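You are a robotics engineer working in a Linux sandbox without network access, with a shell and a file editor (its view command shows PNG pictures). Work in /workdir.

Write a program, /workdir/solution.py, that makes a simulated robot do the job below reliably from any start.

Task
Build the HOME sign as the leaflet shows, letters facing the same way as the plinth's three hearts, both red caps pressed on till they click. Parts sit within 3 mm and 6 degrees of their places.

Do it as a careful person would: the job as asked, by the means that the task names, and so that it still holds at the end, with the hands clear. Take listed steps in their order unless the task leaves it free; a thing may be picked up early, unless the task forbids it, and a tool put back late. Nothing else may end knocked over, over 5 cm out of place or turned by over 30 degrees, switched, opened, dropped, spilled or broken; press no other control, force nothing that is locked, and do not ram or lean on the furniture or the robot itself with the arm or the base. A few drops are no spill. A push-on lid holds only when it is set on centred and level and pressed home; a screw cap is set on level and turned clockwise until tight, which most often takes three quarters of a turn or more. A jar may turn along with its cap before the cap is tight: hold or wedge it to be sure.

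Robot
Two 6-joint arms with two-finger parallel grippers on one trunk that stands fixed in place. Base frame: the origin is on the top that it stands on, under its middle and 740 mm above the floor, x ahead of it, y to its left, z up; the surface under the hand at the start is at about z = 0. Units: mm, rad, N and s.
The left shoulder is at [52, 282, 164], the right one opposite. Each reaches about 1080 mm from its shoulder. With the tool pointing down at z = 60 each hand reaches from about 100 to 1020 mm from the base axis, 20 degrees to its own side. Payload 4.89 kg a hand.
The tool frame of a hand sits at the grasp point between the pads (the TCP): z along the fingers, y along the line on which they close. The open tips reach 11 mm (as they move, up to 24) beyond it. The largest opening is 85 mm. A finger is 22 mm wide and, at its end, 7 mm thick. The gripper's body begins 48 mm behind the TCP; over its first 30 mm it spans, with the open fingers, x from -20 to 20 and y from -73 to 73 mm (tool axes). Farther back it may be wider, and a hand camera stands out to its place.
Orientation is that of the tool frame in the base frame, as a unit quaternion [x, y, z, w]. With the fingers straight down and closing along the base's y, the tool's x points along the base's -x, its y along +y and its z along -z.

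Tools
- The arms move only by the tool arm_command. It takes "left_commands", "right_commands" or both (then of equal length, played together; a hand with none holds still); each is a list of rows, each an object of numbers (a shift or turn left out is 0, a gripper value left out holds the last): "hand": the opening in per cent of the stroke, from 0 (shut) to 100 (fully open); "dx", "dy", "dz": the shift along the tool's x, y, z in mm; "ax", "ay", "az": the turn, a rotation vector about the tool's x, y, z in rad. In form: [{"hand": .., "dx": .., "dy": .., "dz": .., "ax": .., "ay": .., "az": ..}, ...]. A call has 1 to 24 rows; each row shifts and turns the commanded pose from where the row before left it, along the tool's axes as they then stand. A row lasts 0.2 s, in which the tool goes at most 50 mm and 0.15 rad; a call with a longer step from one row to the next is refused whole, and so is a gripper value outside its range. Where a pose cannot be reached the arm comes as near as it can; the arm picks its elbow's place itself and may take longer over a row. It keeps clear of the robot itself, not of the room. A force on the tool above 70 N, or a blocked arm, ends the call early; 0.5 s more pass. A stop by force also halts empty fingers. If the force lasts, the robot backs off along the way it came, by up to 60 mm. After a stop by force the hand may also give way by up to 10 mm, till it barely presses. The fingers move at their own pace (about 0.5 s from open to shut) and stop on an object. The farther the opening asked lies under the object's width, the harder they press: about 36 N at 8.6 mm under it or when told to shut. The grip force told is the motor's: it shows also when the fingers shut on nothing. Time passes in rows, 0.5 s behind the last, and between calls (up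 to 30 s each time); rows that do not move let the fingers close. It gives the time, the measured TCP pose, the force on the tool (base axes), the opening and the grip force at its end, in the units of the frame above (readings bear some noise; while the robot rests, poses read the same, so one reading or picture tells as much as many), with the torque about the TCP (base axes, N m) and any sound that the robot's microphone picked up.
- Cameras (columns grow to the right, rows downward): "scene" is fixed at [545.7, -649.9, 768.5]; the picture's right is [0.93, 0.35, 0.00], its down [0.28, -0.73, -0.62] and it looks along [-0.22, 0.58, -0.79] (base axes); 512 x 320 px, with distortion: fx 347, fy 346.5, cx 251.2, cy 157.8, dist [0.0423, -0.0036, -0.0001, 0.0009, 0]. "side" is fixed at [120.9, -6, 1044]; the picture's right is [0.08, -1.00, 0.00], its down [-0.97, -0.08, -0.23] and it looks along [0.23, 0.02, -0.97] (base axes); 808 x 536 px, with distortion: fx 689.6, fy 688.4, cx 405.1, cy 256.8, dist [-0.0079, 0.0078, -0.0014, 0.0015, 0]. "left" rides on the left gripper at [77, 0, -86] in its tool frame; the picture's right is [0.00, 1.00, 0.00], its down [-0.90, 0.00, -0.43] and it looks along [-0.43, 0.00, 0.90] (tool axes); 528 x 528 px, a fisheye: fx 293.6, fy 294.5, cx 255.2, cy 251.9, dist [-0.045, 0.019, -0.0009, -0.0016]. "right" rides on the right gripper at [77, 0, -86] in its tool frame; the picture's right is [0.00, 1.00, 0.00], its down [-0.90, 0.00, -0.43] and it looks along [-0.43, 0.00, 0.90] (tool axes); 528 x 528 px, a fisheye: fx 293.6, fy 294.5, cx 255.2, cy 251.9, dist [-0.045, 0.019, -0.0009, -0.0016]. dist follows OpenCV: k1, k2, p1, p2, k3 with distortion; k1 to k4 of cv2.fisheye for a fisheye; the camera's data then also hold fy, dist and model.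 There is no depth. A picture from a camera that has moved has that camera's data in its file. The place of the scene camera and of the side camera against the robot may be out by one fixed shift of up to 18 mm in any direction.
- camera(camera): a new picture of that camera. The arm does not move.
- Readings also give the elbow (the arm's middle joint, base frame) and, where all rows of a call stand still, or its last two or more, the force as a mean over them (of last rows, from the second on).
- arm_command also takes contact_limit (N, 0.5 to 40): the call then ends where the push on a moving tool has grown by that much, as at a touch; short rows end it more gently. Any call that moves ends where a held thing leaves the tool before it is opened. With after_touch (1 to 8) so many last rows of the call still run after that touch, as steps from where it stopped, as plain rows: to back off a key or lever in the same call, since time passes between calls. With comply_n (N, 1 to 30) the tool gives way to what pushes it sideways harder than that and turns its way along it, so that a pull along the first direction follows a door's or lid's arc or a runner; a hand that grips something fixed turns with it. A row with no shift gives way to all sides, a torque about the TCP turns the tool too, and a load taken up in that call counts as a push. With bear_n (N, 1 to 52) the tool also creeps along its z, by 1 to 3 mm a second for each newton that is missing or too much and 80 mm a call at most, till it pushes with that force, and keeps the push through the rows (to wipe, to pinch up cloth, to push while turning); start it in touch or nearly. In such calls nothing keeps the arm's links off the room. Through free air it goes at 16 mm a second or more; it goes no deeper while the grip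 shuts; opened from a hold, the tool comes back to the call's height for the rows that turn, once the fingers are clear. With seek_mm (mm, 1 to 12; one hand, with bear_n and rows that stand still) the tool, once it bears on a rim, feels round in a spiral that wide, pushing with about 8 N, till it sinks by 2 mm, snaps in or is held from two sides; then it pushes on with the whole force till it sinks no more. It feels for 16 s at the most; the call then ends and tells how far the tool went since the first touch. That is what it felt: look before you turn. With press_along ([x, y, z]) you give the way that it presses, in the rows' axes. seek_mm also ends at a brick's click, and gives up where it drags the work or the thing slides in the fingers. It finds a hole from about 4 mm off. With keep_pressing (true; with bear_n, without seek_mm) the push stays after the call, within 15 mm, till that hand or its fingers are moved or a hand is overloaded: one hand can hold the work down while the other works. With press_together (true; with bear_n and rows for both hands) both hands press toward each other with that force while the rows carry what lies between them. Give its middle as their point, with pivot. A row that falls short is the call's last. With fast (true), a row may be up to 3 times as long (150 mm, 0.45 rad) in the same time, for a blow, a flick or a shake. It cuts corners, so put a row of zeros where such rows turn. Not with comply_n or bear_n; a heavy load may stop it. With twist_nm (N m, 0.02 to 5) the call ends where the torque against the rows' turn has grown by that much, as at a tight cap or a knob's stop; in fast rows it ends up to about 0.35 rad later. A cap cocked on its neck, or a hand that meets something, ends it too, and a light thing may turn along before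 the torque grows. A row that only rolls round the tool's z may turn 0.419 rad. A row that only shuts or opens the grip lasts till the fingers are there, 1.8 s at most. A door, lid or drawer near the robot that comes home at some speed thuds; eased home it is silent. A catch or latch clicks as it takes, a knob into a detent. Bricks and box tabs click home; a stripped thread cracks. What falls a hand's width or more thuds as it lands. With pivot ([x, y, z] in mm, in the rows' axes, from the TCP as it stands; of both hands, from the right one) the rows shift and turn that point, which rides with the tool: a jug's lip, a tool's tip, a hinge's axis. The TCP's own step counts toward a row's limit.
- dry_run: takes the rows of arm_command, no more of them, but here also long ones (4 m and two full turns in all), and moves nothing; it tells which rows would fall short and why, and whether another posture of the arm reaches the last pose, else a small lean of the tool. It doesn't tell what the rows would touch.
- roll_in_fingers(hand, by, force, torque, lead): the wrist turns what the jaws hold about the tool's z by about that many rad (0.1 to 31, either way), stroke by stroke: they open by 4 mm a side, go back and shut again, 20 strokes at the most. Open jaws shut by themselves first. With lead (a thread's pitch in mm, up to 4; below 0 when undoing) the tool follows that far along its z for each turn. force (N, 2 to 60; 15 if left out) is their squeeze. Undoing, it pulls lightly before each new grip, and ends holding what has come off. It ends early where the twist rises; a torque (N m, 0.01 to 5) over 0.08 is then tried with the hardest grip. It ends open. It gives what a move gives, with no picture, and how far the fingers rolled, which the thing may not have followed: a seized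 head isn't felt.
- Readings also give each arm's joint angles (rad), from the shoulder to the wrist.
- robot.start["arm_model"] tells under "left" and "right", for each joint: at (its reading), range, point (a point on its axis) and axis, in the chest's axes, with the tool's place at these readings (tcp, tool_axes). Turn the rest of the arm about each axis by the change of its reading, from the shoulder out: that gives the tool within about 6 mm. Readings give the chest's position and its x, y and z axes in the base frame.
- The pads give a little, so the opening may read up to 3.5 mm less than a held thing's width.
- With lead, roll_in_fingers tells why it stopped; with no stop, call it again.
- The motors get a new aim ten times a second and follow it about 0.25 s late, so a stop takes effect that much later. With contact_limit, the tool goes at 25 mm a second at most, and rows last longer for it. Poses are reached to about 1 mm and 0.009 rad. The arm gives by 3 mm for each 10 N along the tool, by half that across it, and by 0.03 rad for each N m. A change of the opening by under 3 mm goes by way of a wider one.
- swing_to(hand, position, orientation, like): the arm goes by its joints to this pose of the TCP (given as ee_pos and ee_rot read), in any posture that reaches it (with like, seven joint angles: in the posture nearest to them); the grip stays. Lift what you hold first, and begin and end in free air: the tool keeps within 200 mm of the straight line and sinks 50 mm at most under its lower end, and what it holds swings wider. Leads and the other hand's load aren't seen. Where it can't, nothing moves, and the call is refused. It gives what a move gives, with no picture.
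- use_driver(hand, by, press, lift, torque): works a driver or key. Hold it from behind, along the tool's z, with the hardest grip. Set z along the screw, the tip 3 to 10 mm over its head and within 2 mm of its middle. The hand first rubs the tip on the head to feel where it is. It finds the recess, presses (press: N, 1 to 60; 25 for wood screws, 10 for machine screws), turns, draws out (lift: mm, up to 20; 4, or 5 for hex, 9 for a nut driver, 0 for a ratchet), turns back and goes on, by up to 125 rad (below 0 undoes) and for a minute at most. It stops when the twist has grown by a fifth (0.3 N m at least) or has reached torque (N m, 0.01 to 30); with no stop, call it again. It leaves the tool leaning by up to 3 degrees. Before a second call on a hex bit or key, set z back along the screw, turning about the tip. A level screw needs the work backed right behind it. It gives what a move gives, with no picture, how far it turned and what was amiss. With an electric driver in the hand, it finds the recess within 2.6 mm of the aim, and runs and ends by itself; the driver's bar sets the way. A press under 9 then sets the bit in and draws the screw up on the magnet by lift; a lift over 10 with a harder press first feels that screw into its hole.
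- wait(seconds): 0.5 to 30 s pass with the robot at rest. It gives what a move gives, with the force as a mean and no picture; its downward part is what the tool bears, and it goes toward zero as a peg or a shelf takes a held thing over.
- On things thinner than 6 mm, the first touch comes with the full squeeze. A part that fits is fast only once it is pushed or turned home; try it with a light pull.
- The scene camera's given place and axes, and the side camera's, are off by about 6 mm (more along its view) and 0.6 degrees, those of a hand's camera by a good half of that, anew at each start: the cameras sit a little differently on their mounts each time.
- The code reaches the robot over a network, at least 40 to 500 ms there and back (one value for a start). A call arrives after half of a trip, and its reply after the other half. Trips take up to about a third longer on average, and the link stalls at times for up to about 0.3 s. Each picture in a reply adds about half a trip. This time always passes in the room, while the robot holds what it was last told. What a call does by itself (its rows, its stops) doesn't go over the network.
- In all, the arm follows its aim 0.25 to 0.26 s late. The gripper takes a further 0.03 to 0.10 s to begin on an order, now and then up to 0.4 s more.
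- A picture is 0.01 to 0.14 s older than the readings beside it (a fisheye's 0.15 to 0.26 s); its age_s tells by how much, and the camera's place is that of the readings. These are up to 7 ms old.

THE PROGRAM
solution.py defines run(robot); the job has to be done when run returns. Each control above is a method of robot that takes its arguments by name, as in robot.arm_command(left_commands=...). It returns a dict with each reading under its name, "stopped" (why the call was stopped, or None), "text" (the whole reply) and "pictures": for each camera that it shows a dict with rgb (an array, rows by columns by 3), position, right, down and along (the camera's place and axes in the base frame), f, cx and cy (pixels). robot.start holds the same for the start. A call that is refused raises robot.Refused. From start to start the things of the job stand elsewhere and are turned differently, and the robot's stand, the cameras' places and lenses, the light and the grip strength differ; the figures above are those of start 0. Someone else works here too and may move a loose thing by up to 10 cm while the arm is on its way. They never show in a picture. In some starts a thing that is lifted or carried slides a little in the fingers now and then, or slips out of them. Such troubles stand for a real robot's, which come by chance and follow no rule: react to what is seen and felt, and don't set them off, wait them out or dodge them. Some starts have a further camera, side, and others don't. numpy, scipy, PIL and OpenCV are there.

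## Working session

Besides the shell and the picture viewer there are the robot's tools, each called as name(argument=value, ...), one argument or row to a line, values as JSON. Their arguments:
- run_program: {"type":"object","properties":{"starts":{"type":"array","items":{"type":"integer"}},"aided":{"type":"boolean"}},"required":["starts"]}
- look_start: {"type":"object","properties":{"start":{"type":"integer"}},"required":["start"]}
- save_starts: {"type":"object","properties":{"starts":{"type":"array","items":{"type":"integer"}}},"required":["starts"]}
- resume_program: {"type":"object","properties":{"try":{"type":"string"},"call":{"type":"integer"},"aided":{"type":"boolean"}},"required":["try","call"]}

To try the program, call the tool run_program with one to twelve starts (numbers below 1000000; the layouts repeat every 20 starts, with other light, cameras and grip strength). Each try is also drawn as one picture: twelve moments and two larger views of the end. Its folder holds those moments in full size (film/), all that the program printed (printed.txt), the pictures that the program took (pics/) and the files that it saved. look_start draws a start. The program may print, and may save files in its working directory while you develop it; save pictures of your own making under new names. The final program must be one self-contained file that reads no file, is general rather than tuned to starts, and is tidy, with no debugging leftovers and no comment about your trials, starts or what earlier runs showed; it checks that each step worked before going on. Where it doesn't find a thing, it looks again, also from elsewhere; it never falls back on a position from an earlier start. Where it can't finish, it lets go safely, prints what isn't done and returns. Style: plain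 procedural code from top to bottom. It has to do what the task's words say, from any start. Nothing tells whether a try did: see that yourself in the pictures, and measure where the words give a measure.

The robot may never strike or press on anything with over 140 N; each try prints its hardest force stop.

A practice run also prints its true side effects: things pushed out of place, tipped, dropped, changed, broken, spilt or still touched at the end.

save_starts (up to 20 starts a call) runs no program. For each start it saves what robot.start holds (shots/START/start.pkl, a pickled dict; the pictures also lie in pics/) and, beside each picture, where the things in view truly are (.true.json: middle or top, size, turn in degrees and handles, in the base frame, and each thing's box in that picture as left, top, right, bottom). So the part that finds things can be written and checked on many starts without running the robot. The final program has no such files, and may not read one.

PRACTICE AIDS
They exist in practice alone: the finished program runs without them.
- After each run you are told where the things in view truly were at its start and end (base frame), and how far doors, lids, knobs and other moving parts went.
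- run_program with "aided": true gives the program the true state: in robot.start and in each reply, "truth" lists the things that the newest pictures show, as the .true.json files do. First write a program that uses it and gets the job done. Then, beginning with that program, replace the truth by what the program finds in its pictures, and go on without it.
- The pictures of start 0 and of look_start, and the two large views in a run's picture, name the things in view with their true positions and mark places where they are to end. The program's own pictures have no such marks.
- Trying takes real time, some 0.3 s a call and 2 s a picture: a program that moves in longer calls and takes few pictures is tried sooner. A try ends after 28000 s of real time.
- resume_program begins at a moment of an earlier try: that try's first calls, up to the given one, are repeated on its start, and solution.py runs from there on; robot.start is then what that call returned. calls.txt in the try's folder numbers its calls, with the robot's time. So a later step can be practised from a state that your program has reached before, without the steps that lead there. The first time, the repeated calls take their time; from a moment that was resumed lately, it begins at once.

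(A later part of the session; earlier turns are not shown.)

View /workdir/w/a.png

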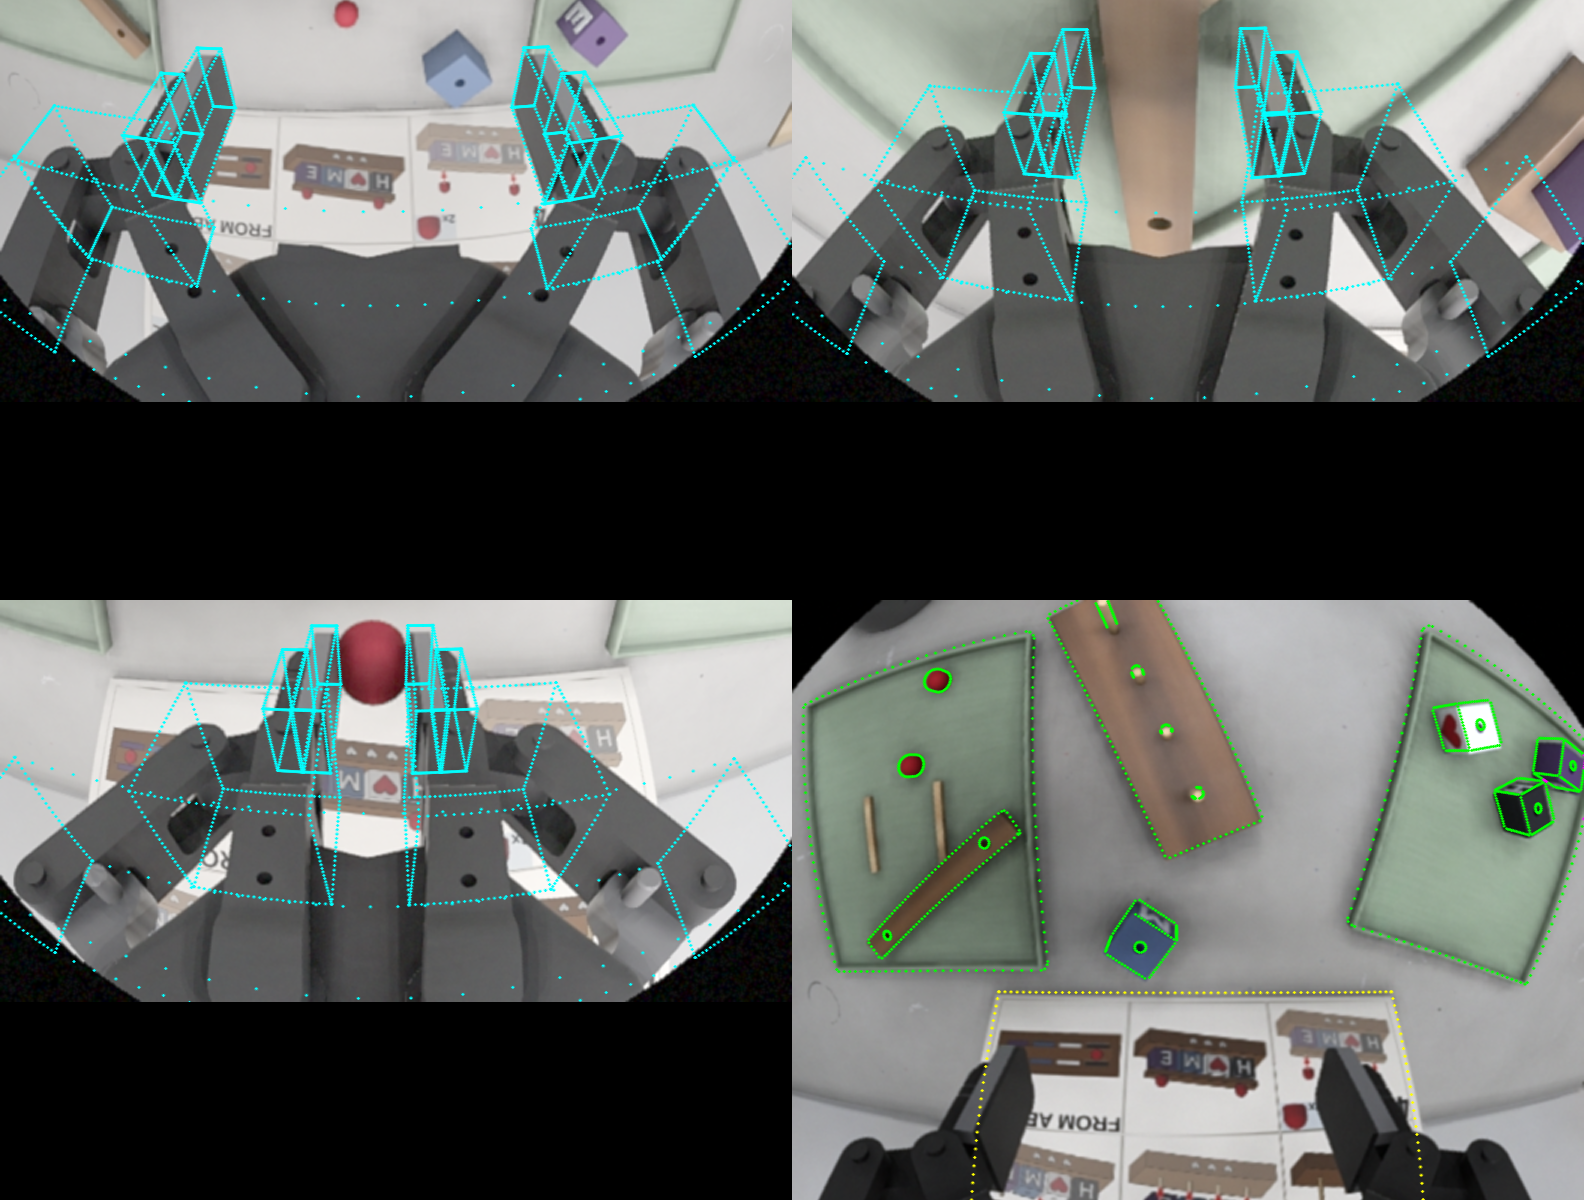

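```bash
cd /workdir; ls -la . w w/src runs; cat w/src/p0_head.py w/src/p1_motion.py
```

```text
.:
total 44
drwxr-xr-x  7 agent agent 4096 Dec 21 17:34 .
drwxr-xr-x 22 root  root  4096 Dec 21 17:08 ..
drwxr-xr-x  2 agent agent 4096 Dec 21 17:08 pics
drwxr-xr-x 13 agent agent 4096 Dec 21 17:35 runs
drwxr-xr-x 22 agent agent 4096 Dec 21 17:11 shots
-rw-r--r--  1 agent agent 9823 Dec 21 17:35 solution.py
drwxr-xr-x  3 agent agent 4096 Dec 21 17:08 start0
drwxr-xr-x  4 agent agent 4096 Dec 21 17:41 w

runs:
total 52
drwxr-xr-x 13 agent agent 4096 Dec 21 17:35 .
drwxr-xr-x  7 agent agent 4096 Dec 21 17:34 ..
drwxr-xr-x  3 agent agent 4096 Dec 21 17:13 002_start17
drwxr-xr-x  4 agent agent 4096 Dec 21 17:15 003_start0
drwxr-xr-x  4 agent agent 4096 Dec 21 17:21 004_start0
drwxr-xr-x  4 agent agent 4096 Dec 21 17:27 005_start0
drwxr-xr-x  4 agent agent 4096 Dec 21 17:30 006_start0
drwxr-xr-x  4 agent agent 4096 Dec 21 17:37 007_start23
drwxr-xr-x  4 agent agent 4096 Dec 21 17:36 007_start25
drwxr-xr-x  4 agent agent 4096 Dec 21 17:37 007_start31
drwxr-xr-x  4 agent agent 4096 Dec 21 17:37 007_start33
drwxr-xr-x  4 agent agent 4096 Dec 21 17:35 007_start36
drwxr-xr-x  4 agent agent 4096 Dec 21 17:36 007_start37

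w:
total 14400
drwxr-xr-x 4 agent agent    4096 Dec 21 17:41 .
drwxr-xr-x 7 agent agent    4096 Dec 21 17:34 ..
drwxr-xr-x 2 agent agent    4096 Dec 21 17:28 __pycache__
-rw-r--r-- 1 agent agent 1790586 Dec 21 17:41 a.png
-rw-r--r-- 1 agent agent 1502635 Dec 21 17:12 b.png
-rw-r--r-- 1 agent agent    2031 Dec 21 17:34 collect.py
-rw-r--r-- 1 agent agent     381 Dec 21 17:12 common.py
-rw-r--r-- 1 agent agent    2859 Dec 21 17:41 dev.py
-rw-r--r-- 1 agent agent    6593 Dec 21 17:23 meas.py
-rw-r--r-- 1 agent agent    2942 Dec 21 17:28 mv.py
-rw-r--r-- 1 agent agent 2172816 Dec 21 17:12 side0.png
-rw-r--r-- 1 agent agent 2253141 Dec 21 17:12 side1.png
-rw-r--r-- 1 agent agent 2369766 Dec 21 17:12 side2.png
-rw-r--r-- 1 agent agent 2304322 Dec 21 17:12 side3.png
-rw-r--r-- 1 agent agent 2271298 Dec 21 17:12 side4.png
-rw-r--r-- 1 agent agent   18634 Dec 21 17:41 sol.py
drwxr-xr-x 2 agent agent    4096 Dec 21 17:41 src
-rw-r--r-- 1 agent agent    2115 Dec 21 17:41 t1.py

w/src:
total 32
drwxr-xr-x 2 agent agent 4096 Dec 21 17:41 .
drwxr-xr-x 4 agent agent 4096 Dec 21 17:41 ..
-rw-r--r-- 1 agent agent 1751 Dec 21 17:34 p0_head.py
-rw-r--r-- 1 agent agent 6041 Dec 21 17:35 p1_motion.py
-rw-r--r-- 1 agent agent 7801 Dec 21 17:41 p2_shapes.py
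-rw-r--r-- 1 agent agent 3041 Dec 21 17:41 p3_view.py
"""Builds the HOME sign: four letter blocks onto the plinth's dowels, then the rail, then two caps.

Everything is measured with the hand cameras. Poses are 4x4 matrices in the base frame; mm and rad.
A thing's own frame has z up along its hole; the letter, and the plinth's hearts, face its -y.
"""
import itertools
from types import SimpleNamespace

import cv2
import numpy as np
from scipy.spatial.transform import Rotation

HANDS = ("left", "right")
SIDE = {"left": 1.0, "right": -1.0}
X, Y, Z = np.eye(3)


class Trouble(Exception):
    """A step did not work out; the job looks at the table again and has another go."""


# ---------------------------------------------------------------- poses

def pose(p=(0, 0, 0), turn=(0, 0, 0)):
    """A pose from a position and a rotation vector or matrix."""
    T = np.eye(4)
    turn = np.asarray(turn, float)
    T[:3, :3] = turn if turn.ndim == 2 else cv2.Rodrigues(turn.reshape(3, 1))[0]
    T[:3, 3] = p
    return T


def inverse(T):
    return pose(-T[:3, :3].T @ T[:3, 3], T[:3, :3].T)


def apply(T, points):
    return np.asarray(points, float) @ T[:3, :3].T + T[:3, 3]


def shifted(T, by):
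    return pose(T[:3, 3] + by, T[:3, :3])


def rotation_vector(R):
    return Rotation.from_matrix(R).as_rotvec()


def apart(A, B):
    """Distance and angle between two poses."""
    return np.linalg.norm(A[:3, 3] - B[:3, 3]), np.linalg.norm(rotation_vector(A[:3, :3].T @ B[:3, :3]))


def unit(v):
    return v / np.maximum(np.linalg.norm(v, axis=-1, keepdims=True), 1e-9)


def pointing_down(p, yaw=0.0, lean=0.0):
    """A tool pose with the fingers down, leaned about their closing line; at yaw 0 the camera is on the near side."""
    return pose(p, yaw * Z) @ pose(turn=(np.pi + lean) * Y)


# ---------------------------------------------------------------- arms

def read_arm(start):
    """Link lengths and joint ranges of the left arm; the right one is its mirror image."""
    model = start["arm_model"]["left"]
    base, shoulder, _, elbow, wrist1, wrist2, wrist3 = np.array(model["point"])
    across, ahead, along = np.array([model["axis"][1], model["axis"][5], model["tool_axes"][2]])

    def in_plane(v):
        return np.linalg.norm(v - (v @ across) * across)

    return SimpleNamespace(base=base + start["chest position"], upper=in_plane(elbow - shoulder),
                           fore=in_plane(wrist1 - elbow), offset=abs((wrist2 - base) @ across),
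                           wrist=abs((wrist3 - wrist2) @ ahead), tool=(model["tcp"] - wrist2) @ along,
                           limits=np.delete(model["range"], 2, axis=0))


def mirrored(hand, T):
    M = np.diag([1, SIDE[hand], 1, 1])
    return M @ T @ M


def forward(arm, hand, q):
    """The tool pose at these six joint angles."""
    T = pose(arm.base, -q[0] * Z) @ pose(turn=q[1] * Y) @ pose(arm.upper * Z, q[2] * Y)
    T = T @ pose(arm.fore * Z, -q[3] * Y) @ pose((arm.wrist, -arm.offset, 0), (q[4] - np.pi / 2) * X)
    return mirrored(hand, T @ pose(-arm.tool * Z, q[5] * Z) @ pose(turn=np.pi * Y))


def joints(arm, hand, T, margin=0.0):
    """The joint angles for a tool pose, elbow up, or None where it is out of range."""
    T = mirrored(hand, T)
    x, z = T[:3, 0], T[:3, 2]
    centre = T[:3, 3] - arm.tool * z - arm.base
    radius = np.hypot(centre[0], centre[1])
    if radius < arm.offset + 20:
        return None
    heading = np.arctan2(centre[1], centre[0]) + np.arcsin(arm.offset / radius)
    ahead = np.array([np.cos(heading), np.sin(heading), 0])
    across = np.array([-ahead[1], ahead[0], 0])
    axis = unit(np.cross(z, across))
    wrist = centre - arm.wrist * axis
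    out, up = wrist @ ahead, wrist[2]
    bend = (out ** 2 + up ** 2 - arm.upper ** 2 - arm.fore ** 2) / (2 * arm.upper * arm.fore)
    if abs(bend) > 1 - margin:
        return None
    elbow = np.arccos(bend)
    shoulder = np.arctan2(out, up) - np.arctan2(arm.fore * np.sin(elbow), arm.upper + arm.fore * bend)
    q = np.array([-heading, shoulder, elbow, shoulder + elbow - np.arctan2(-axis[2], axis @ ahead),
                  np.pi / 2 + np.arctan2(z @ across, z @ np.cross(across, axis)),
                  np.arctan2(np.cross(z, axis) @ x, -axis @ x)])
    return q if np.all((q > arm.limits[:, 0] + margin) & (q < arm.limits[:, 1] - margin)) else None


def tool_pose(job, hand):
    return pose(job.reading[hand + "_ee_pos"], Rotation.from_quat(job.reading[hand + "_ee_rot"]).as_matrix())


def opening(job, hand):
    return job.reading[hand + "_grip_width"]


def force(job, hand):
    return np.array(job.reading[hand + "_contact_force"])


def rows_through(poses):
    rows = []
    for A, B in zip(poses, poses[1:]):
        step = inverse(A) @ B
        values = [*step[:3, 3], *rotation_vector(step[:3, :3])]
        rows.append(dict(zip(("dx", "dy", "dz", "ax", "ay", "az"), map(float, values))))
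    return rows


def between(A, B, s):
    turn = rotation_vector(A[:3, :3].T @ B[:3, :3])
    return pose((1 - s) * A[:3, 3] + s * B[:3, 3], A[:3, :3]) @ pose(turn=s * turn)


def eased(poses, step):
    """Poses one row apart along a chain of poses, slow at both ends."""
    gaps = [apart(A, B) for A, B in zip(poses, poses[1:])]
    marks = np.cumsum([0] + [max(d / step, a / 0.14, 1e-6) for d, a in gaps])
    count = int(np.ceil(marks[-1] + 2)) if marks[-1] > 0.3 else 1
    speed = np.minimum(1, np.minimum(np.arange(count) + 1, count - np.arange(count)) / 3)
    out = [poses[0]]
    for at in np.cumsum(speed) / speed.sum() * marks[-1]:
        i = min(np.searchsorted(marks, at) - 1, len(gaps) - 1)
        out.append(between(poses[i], poses[i + 1], (at - marks[i]) / (marks[i + 1] - marks[i])))
    return out


def command(job, hand, rows, **options):
    """Plays the rows and tells why they were stopped, or None."""
    for first in range(0, len(rows), 24):
        job.reading = job.robot.arm_command(**{hand + "_commands": rows[first:first + 24]}, **options)
        if job.reading["stopped"]:
            break
    return job.reading["stopped"]


def follow(job, hand, poses, step=45.0):
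    """Moves through free air along the poses."""
    stopped = command(job, hand, rows_through(eased([tool_pose(job, hand)] + list(poses), step)) + [{"dx": 0.0}])
    distance, angle = apart(tool_pose(job, hand), poses[-1])
    if stopped or distance > 10 or angle > 0.06:
        raise Trouble(f"the {hand} hand did not arrive: {stopped or 'it fell short'}")


def set_opening(job, hand, width):
    command(job, hand, [{"hand": float(np.clip(width / 0.85, 0, 100))}])


def sweep(arm, hand, A, B, straight):
    """Poses from A to B, in a line or round the arm's base, with the wrist turning the way that its range allows."""
    qa, qb = joints(arm, hand, A, -0.01), joints(arm, hand, B)
    if qa is None or qb is None:
        return [B]
    count = int(max(apart(A, B)[0] / 70, np.abs(qa - qb).max() / 0.45)) + 1
    poses = []
    for s in np.arange(1, count) / count:
        T = forward(arm, hand, (1 - s) * qa + s * qb)
        line = (1 - s) * A[:3, 3] + s * B[:3, 3]
        T[:3, 3] = line if straight else (T[0, 3], T[1, 3], line[2])
        poses.append(T)
    return poses + [B]


def robot_reaches(job, hand, poses):
    """Asks the robot whether the arm can follow these poses without meeting itself."""
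    picks = np.unique(np.linspace(0, len(poses) - 1, 24).round().astype(int))
    try:
        rows = rows_through([tool_pose(job, hand)] + [poses[i] for i in picks])
        return "short" not in job.robot.dry_run(**{hand + "_commands": rows})["text"]
    except job.robot.Refused:
        return False


def parking_pose(arm, hand):
    """High up and turned inward, which swings the shoulder back out of the other arm's way."""
    return forward(arm, hand, np.array([0.44, -0.2, 1.0, 0.8, np.pi / 2, 0.44]))
```

```bash
cd /workdir; cat w/src/p2_shapes.py w/src/p3_view.py w/dev.py w/common.py w/collect.py
```

```text
# ---------------------------------------------------------------- the kit

BLOCKS = {"H block": -78.0, "heart block": -26.0, "M block": 26.0, "E block": 78.0}   # dowel's x on the plinth
CAPS = ("first cap", "second cap")
TRAYS = ("first tray", "second tray")
COLOUR = {"plinth": "brown", "H block": "black", "heart block": "white", "M block": "blue", "E block": "purple",
          "rail": "brown", "first cap": "red", "second cap": "red", "first tray": "green", "second tray": "green"}
HALF = {"plinth": (120, 42.5, 15), "block": (22, 22, 22), "rail": (108, 13, 6), "cap": (11, 11, 10.5),
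        "tray": (140, 160, 8)}
HALF = {kind: np.array(half, float) for kind, half in HALF.items()}
REST_HEIGHT = {"plinth": 19.0, "block": 24.5, "rail": 15.0, "cap": 13.0, "tray": 8.0}   # of the middle, roughly
EDGE_RADIUS = {"plinth": 1.2, "block": 0.8, "rail": 0.7, "tray": 1.0}
HOLES = {"block": [(0.0, 4.75)], "rail": [(-78.0, 4.95), (78.0, 4.95)]}   # x and radius
DOWEL_RADIUS = 4.0
TRAY_FLOOR = 5.0
LEAFLET_WIDTH, LEAFLET_LENGTH, LEAFLET_SLOPE = 420.0, 322.0, np.radians(55)
CAMERA_MOUNT = pose((77, 0, -86), [[0, -0.9026, -0.4305], [1, 0, 0], [0, -0.4305, 0.9026]])
CORNERS = np.array(list(itertools.product((-1, 1), repeat=3)), float)


def kind_of(name):
    return name.split()[-1]


def dowel_tip(x):
    """Height of a dowel's tip over the plinth's middle: the outer two are long."""
    return 80.0 if abs(x) > 50 else 45.0


def box(T, low, high):
    """A box between two corners given in the frame T, as its pose and half size."""
    low, high = np.array(low, float), np.array(high, float)
    return T @ pose((low + high) / 2), np.abs(high - low) / 2


def solids(name, T):
    """A thing as a list of boxes."""
    kind = kind_of(name)
    if kind == "leaflet":
        depth, half = LEAFLET_LENGTH * np.cos(LEAFLET_SLOPE), LEAFLET_WIDTH / 2
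        return [box(T @ pose(turn=-LEAFLET_SLOPE * Y), (0, -half, -150), (LEAFLET_LENGTH, half, 0)),
                box(T, (depth + 15, -1500, 0), (depth + 300, 1500, 1500))]   # the wall behind it
    hx, hy, hz = HALF[kind]
    if kind == "tray":
        return [box(T, (-hx, -hy, -hz), (hx, hy, TRAY_FLOOR - hz))] \
            + [box(T, (s * hx, -hy, -hz), (s * (hx - 6), hy, hz)) for s in (-1, 1)] \
            + [box(T, (-hx, s * hy, -hz), (hx, s * (hy - 6), hz)) for s in (-1, 1)]
    boxes = [(T, HALF[kind])]
    if kind == "plinth":
        r = DOWEL_RADIUS
        boxes += [box(T, (x - r, -r, hz), (x + r, r, dowel_tip(x))) for x in BLOCKS.values()]
    return boxes


def finger_reach(width):
    """How far the fingertips stand out beyond the TCP: they swing on links as they close."""
    return np.sqrt(57.15 ** 2 - (width / 2 - 4.9) ** 2) - 32.3


def finger_solids(T, width):
    """The fingers and the gripper's front as boxes."""
    y, tip = width / 2, finger_reach(width)
    boxes = [box(T, (-20, -73, -78), (20, 73, -48))]
    for s in (-1, 1):
        boxes += [box(T, (-11, s * y, tip - 38), (11, s * (y + 7.5), tip)),
                  box(T, (-11, s * (y + 7), tip - 38), (11, s * (y + 14), tip - 13)),
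                  box(T, (-19, s * (y - 2), -48), (19, s * (y + 31), tip - 40))]
    return boxes


def hand_solids(T, width):
    """The whole hand as boxes: fingers, body, camera and the case on the far side."""
    return finger_solids(T, width) + [box(T, (-42, -45, -245), (42, 45, -70)), box(T, (40, -24, -130), (104, 24, -66)),
                                      box(T, (-85, -30, -150), (-40, 30, -80))]


def stacked(boxes):
    poses = np.array([T for T, _ in boxes])
    return poses[:, :3, :3], poses[:, :3, 3], np.array([half for _, half in boxes])


def behind(eye, points, boxes, grow):
    """Which points the boxes hide from the eye."""
    R, centre, half = stacked(boxes)
    start = (eye - centre)[:, None] @ R
    way = (points - eye)[None] @ R
    way = np.where(np.abs(way) < 1e-9, 1e-9, way)
    reach = (half[:, None] + grow) * np.sign(way)
    enter, leave = ((-reach - start) / way).max(2), ((reach - start) / way).min(2)
    return np.any((enter < leave) & (enter < 1) & (leave > 0), axis=0)


def distance_to(points, boxes):
    """For each point the distance to the nearest box, negative inside."""
    R, centre, half = stacked(boxes)
    out = np.abs((points[None] - centre[:, None]) @ R) - half[:, None]
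    return (np.linalg.norm(np.maximum(out, 0), axis=2) + np.minimum(out.max(2), 0)).min(0)


def circle(angles):
    return np.stack([np.cos(angles), np.sin(angles), 0 * angles], axis=1)


def cap_surface():
    rise = np.linspace(0, np.pi / 2, 10)
    profile = [(10.8, -10.5)] + list(zip(10.9 * np.cos(rise), 0.5 + 9.7 * np.sin(rise)))
    return np.vstack([r * circle(np.linspace(0, 2 * np.pi, 36, endpoint=False)) + z * Z for r, z in profile])


CAP_SURFACE = cap_surface()


def cap_outline(eye):
    ahead = unit(-eye)
    aside = unit(np.cross(ahead, X if abs(ahead[0]) < 0.8 else Y))
    rays = CAP_SURFACE - eye
    flat = np.stack([rays @ aside, rays @ np.cross(ahead, aside)], axis=1) / (rays @ ahead)[:, None]
    hull = cv2.convexHull((1000 * flat).astype(np.float32), returnPoints=False)[:, 0]
    hull = np.append(hull, hull[0])
    length = np.append(0, np.cumsum(np.linalg.norm(np.diff(flat[hull], axis=0), axis=1)))
    at = np.linspace(0, length[-1], 48, endpoint=False)
    points = np.stack([np.interp(at, length, c) for c in CAP_SURFACE[hull].T], axis=1)
    return [(points, np.roll(points, -1, 0) - np.roll(points, 1, 0), True)]


def box_outline(half, radius, eye, spacing):
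    parts = []
    for along in range(3):
        a, b, c = np.roll(np.eye(3), -along, axis=0)
        steps = np.linspace(-1, 1, max(2, int(2 * half[along] / spacing))) * (half[along] - 3)
        for m, n in itertools.product((b, -b), (c, -c)):
            middle = (m + n) * (half - radius)
            sight = unit(eye - middle)
            facing = [(unit(eye - normal * half) @ normal, 2 * np.abs(other) @ half) for normal, other in ((m, n), (n, m))]
            seen = [cosine > 0 for cosine, _ in facing]
            if all(seen) and min(cosine * depth for cosine, depth in facing) > 0.014 * np.linalg.norm(eye):
                out = unit(m + n)
            elif any(seen) and not all(seen):
                out = unit(np.cross(a, sight))
                out = out * np.sign(out @ (m + n))
            else:
                continue
            parts.append((middle + radius * out + steps[:, None] * a, np.tile(a, (len(steps), 1)), not all(seen)))
    return parts


def outline(kind, eye):
    """The edges of a thing as seen from the eye, in the thing's frame: points, directions, and which are its contour."""
    half = HALF[kind]
    if kind == "cap":
        parts = cap_outline(eye)
    else:
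        parts = box_outline(half, EDGE_RADIUS[kind], eye, {"block": 3, "tray": 10}.get(kind, 5))
    if abs(eye[2]) - half[2] > 0.35 * np.linalg.norm(eye):
        ring = circle(np.linspace(0, 2 * np.pi, 16, endpoint=False))
        for x, radius in HOLES.get(kind, []):
            parts.append((radius * ring + (x, 0, np.sign(eye[2]) * half[2]), np.cross(Z, ring), False))
    if kind == "plinth":
        for x in BLOCKS.values():
            away = unit((x * X - eye) * (1, 1, 0))
            heights = np.arange(dowel_tip(x) - 4, half[2] + 6, -4)
            for side in (np.cross(Z, away), np.cross(away, Z)):
                parts.append((x * X + DOWEL_RADIUS * side + heights[:, None] * Z, np.tile(Z, (len(heights), 1)), False))
            rim = circle(np.arctan2(away[1], away[0]) + np.linspace(-0.9, 0.9, 7))
            parts.append((3.3 * rim + (x, 0, dowel_tip(x)), np.cross(Z, rim), False))
    return (np.vstack([p[0] for p in parts]), unit(np.vstack([p[1] for p in parts])),
            np.concatenate([np.full(len(p[0]), p[2]) for p in parts]))


# ---------------------------------------------------------------- pictures

def make_view(job, hand, picture):
    given = pose(picture["position"], np.column_stack([picture["right"], picture["down"], picture["along"]]))
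    given[:3, :3] = Rotation.from_matrix(given[:3, :3]).as_matrix()
    rgb = cv2.GaussianBlur(np.asarray(picture["rgb"], np.float32), (0, 0), 0.6)
    if hand not in job.white:
        job.white[hand] = white_balance(rgb)
    lit = cv2.erode((cv2.blur(rgb.max(2), (5, 5)) > 1.5).astype(np.uint8), np.ones((9, 9), np.uint8))
    lit = cv2.fillConvexPoly(np.zeros_like(lit), cv2.convexHull(cv2.findNonZero(lit)), 1)
    rgb = rgb / job.white[hand]
    level = np.median(rgb[:rgb.shape[0] // 2, :, 1][lit[:rgb.shape[0] // 2] > 0])
    return SimpleNamespace(hand=hand, given=given, rgb=rgb * np.float32(140 / level), lit=lit, lens=picture,
                           tool=tool_pose(job, hand), width=opening(job, hand), maps={})


def white_balance(rgb):
    """The colour cast of a picture that shows mostly the grey table."""
    pixels = rgb[:rgb.shape[0] // 2:3, ::3].reshape(-1, 3)
    pixels = pixels[(pixels.min(1) > 40) & (pixels.max(1) < 245)]
    tint = np.log(pixels[:, [0, 2]] / pixels[:, [1]])
    tint = tint[(np.abs(tint[:, 0] - tint[:, 1]) < 0.4) & (np.abs(tint.sum(1)) < 0.5)]
    tint = tint[tint.sum(1) > np.percentile(tint.sum(1), 85) - 0.15]   # leaves out the green trays
    red, blue = np.exp(np.median(tint, axis=0))
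    return np.array([red, 1, blue], np.float32)


def camera_pose(job, view):
    return view.given @ job.mount[view.hand]


def project(lens, camera, points):
    """Pixels of points in a fisheye picture."""
    local = (points - camera[:3, 3]) @ camera[:3, :3]
    off_axis = np.maximum(np.hypot(local[..., 0], local[..., 1]), 1e-9)
    angle = np.minimum(np.arctan2(off_axis, local[..., 2]), 1.5)
    scale = angle * np.polyval([*lens["dist"][3::-1], 1], angle * angle) / off_axis
    return np.stack([lens["f"] * scale * local[..., 0] + lens["cx"], lens["fy"] * scale * local[..., 1] + lens["cy"]], -1)


def sample(image, pixels, method=cv2.INTER_LINEAR):
    return cv2.remap(image, pixels.astype(np.float32), None, method)


def visible(job, view, points, name=None, grow=1.5):
    """Which points show in the picture: inside it, and not behind the fingers or a known thing other than name."""
    camera = camera_pose(job, view)
    boxes = finger_solids(view.tool, view.width)
    for other, T in job.things.items():
        if other != name and kind_of(other) != "tray":
            boxes += solids(other, T)[:1 if other == "leaflet" or job.on_plinth(name) else None]
    inside = sample(view.lit, project(view.lens, camera, points)[None], cv2.INTER_NEAREST)[0] > 0
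    return inside & ~behind(camera[:3, 3], points, boxes, grow)


def tints(rgb):
    """Redness and blueness against green, and brightness, all as logarithms."""
    logs = np.log(np.maximum(rgb, 0) + 8)
    return logs[..., 0] - logs[..., 1], logs[..., 2] - logs[..., 1], logs.max(-1) - np.log(148)

import sys, pickle, glob, time, re
import numpy as np, cv2
np.set_printoptions(suppress=True,linewidth=200,precision=2)
src=''.join(open(f).read() for f in sorted(glob.glob('/workdir/w/src/p*.py')))
open('/workdir/w/sol.py','w').write(src)
from sol import *
from common import load, truth
def fake_job():
    j=SimpleNamespace(white={},mount={h:np.eye(4) for h in HANDS},things={},placed=[],held=None,on_plinth=lambda n:False,arm=read_arm(load(0)))
    return j
def view_of(job,s):
    T=s['T'] if 'T' in s else pose(*s['pose']); h=s['h']; w=s['w'] if 'w' in s else s['st'][h+'_grip_width']
    job.reading={h+'_ee_pos':T[:3,3],h+'_ee_rot':Rotation.from_matrix(T[:3,:3]).as_quat(),h+'_grip_width':w}
    return make_view(job,h,s['pic'])
NAMES={'sign plinth':'plinth','black letter block':'H block','white letter block':'heart block','blue letter block':'M block','purple letter block':'E block','sign rail':'rail','letter tray':'first tray','rail tray':'second tray','sign leaflet':'leaflet'}
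def true_things(tr):
    out={}
    for t in tr:
        n=NAMES.get(t['name'])
        if t['name']=='red dowel cap':
            if any(np.allclose(out[c][:2,3],t['centre'][:2]) for c in CAPS if c in out): continue
            n=CAPS[CAPS[0] in out]
        if n is None: continue
        T=pose(t['centre'],np.radians(t['yaw'])*Z)
        if n=='plinth': T[2,3]=19
        if n=='leaflet': T=pose((*t['centre'][:2],0),(np.radians(t['yaw'])+np.pi/2)*Z)@pose((-96.5,0,0))
        out[n]=T
    return out
def draw(job,v,things,k=2,im=None):
    im=cv2.resize(np.clip(v.rgb[...,::-1],0,255).astype(np.uint8),None,fx=k,fy=k,interpolation=cv2.INTER_CUBIC)
    cam=camera_pose(job,v)
    def dots(P,col):
        for u in project(v.lens,cam,P):
            if abs(u).max()<2000: cv2.circle(im,(int((u[0]*k+(k-1)/2)*16),int((u[1]*k+(k-1)/2)*16)),14,col,-1,cv2.LINE_AA,4)
    for n,T in things.items():
        if n=='boxes':
            for B,h in T:
                for a,b in itertools.combinations(CORNERS,2):
                    if (a!=b).sum()==1: dots(apply(B,h*(a+np.linspace(0,1,25)[:,None]*(b-a))),(255,255,0))
            continue
        if n=='leaflet':
            dots(apply(T,np.linspace(-210,210,60)[:,None]*Y),(0,255,255))
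            for s in(-210,210): dots(apply(T@pose(turn=-LEAFLET_SLOPE*Y),np.linspace(0,LEAFLET_LENGTH,40)[:,None]*X+s*Y),(0,255,255))
            continue
        P=apply(T,outline(kind_of(n),apply(inverse(T),cam[:3,3]))[0]); ok=visible(job,v,P,n)
        dots(P[ok],(0,255,0)); dots(P[~ok],(255,0,255))
    return im
def sheet(ims,cols,f='a.png'):
    h=max(i.shape[0] for i in ims); w=max(i.shape[1] for i in ims)
    ims=[np.pad(i,((0,h-i.shape[0]),(0,w-i.shape[1]),(0,0))) for i in ims]
    ims+=[ims[0]*0]*(-len(ims)%cols)
    cv2.imwrite('/workdir/w/'+f,np.vstack([np.hstack(ims[i:i+cols]) for i in range(0,len(ims),cols)]))
import pickle, json, glob, numpy as np, cv2
def load(s): return pickle.load(open(f'/workdir/shots/{s}/start.pkl','rb'))
def truth(s):
    out=[]
    for f in sorted(glob.glob(f'/workdir/shots/{s}/pics/*.true.json')):
        for t in json.load(open(f))['things']:
            if not any(o['name']==t['name'] and o['centre']==t['centre'] for o in out): out.append(t)
    return out

import pickle
def run(robot):
    job=SimpleNamespace(robot=robot,reading=robot.start,arm=read_arm(robot.start)); arm=job.arm
    shots=[]; log=open('log.txt','w')
    def go(h,B):
        A=tool_pose(job,h); z=max(A[2,3],B[2,3],190)
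        A1=shifted(A,(z-A[2,3])*Z); B1=shifted(B,(z-B[2,3])*Z)
        if z>400: A1=A if A[2,3]>280 else shifted(A,(280-A[2,3])*Z); B1=B if B[2,3]>280 else shifted(B,(280-B[2,3])*Z)
        if joints(arm,h,B,.02) is None: return False
        for st in (True,False):
            P=[A1]+sweep(arm,h,A1,B1,st)+[B]
            if robot_reaches(job,h,P):
                follow(job,h,P); return True
        return False
    def shot(h,tag):
        r=robot.camera(camera=h); p=r['pictures'][h]
        shots.append(dict(h=h,tag=tag,pic=p,T=tool_pose(job,h),w=opening(job,h),truth=r.get('truth')))
    for h in HANDS:
        print(h,'out',go(h,pointing_down((420,430*SIDE[h],300))),file=log); shot(h,'survey')
    for h in HANDS:
        print(h,'in',go(h,pointing_down((420,130*SIDE[h],300))),file=log); shot(h,'survey')
        go(h,pointing_down((420,430*SIDE[h],300)))
    for h in HANDS: print(h,'park',go(h,parking_pose(arm,h)),tool_pose(job,h)[:3,3],file=log)
    T={}
    for s in shots:
        for t in s['truth']: T.setdefault(t['name'],t)
    for h in HANDS:
        c=np.array(T['sign plinth']['centre'],float); y0=np.radians(T['sign plinth']['yaw'])
        yaws=sorted((y0+np.arange(4)*np.pi/2+np.pi)%(2*np.pi)-np.pi)
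        for y in yaws:
            ok=go(h,pointing_down((c[0],c[1],170),y)); print(h,'plinth',y,ok,file=log)
            if ok: shot(h,'sign plinth')
        for n,t in T.items():
            if ('block' in n and h=='left') or (n in('sign rail','red dowel cap') and h=='right'):
                for y in (-1.2,1.2):
                    ok=go(h,pointing_down((*t['centre'][:2],130),y)); print(h,n,t['centre'],y,ok,file=log)
                    if ok: shot(h,n)
        print(h,'park',go(h,parking_pose(arm,h)),file=log)
    pickle.dump(shots,open('shots.pkl','wb'))
```

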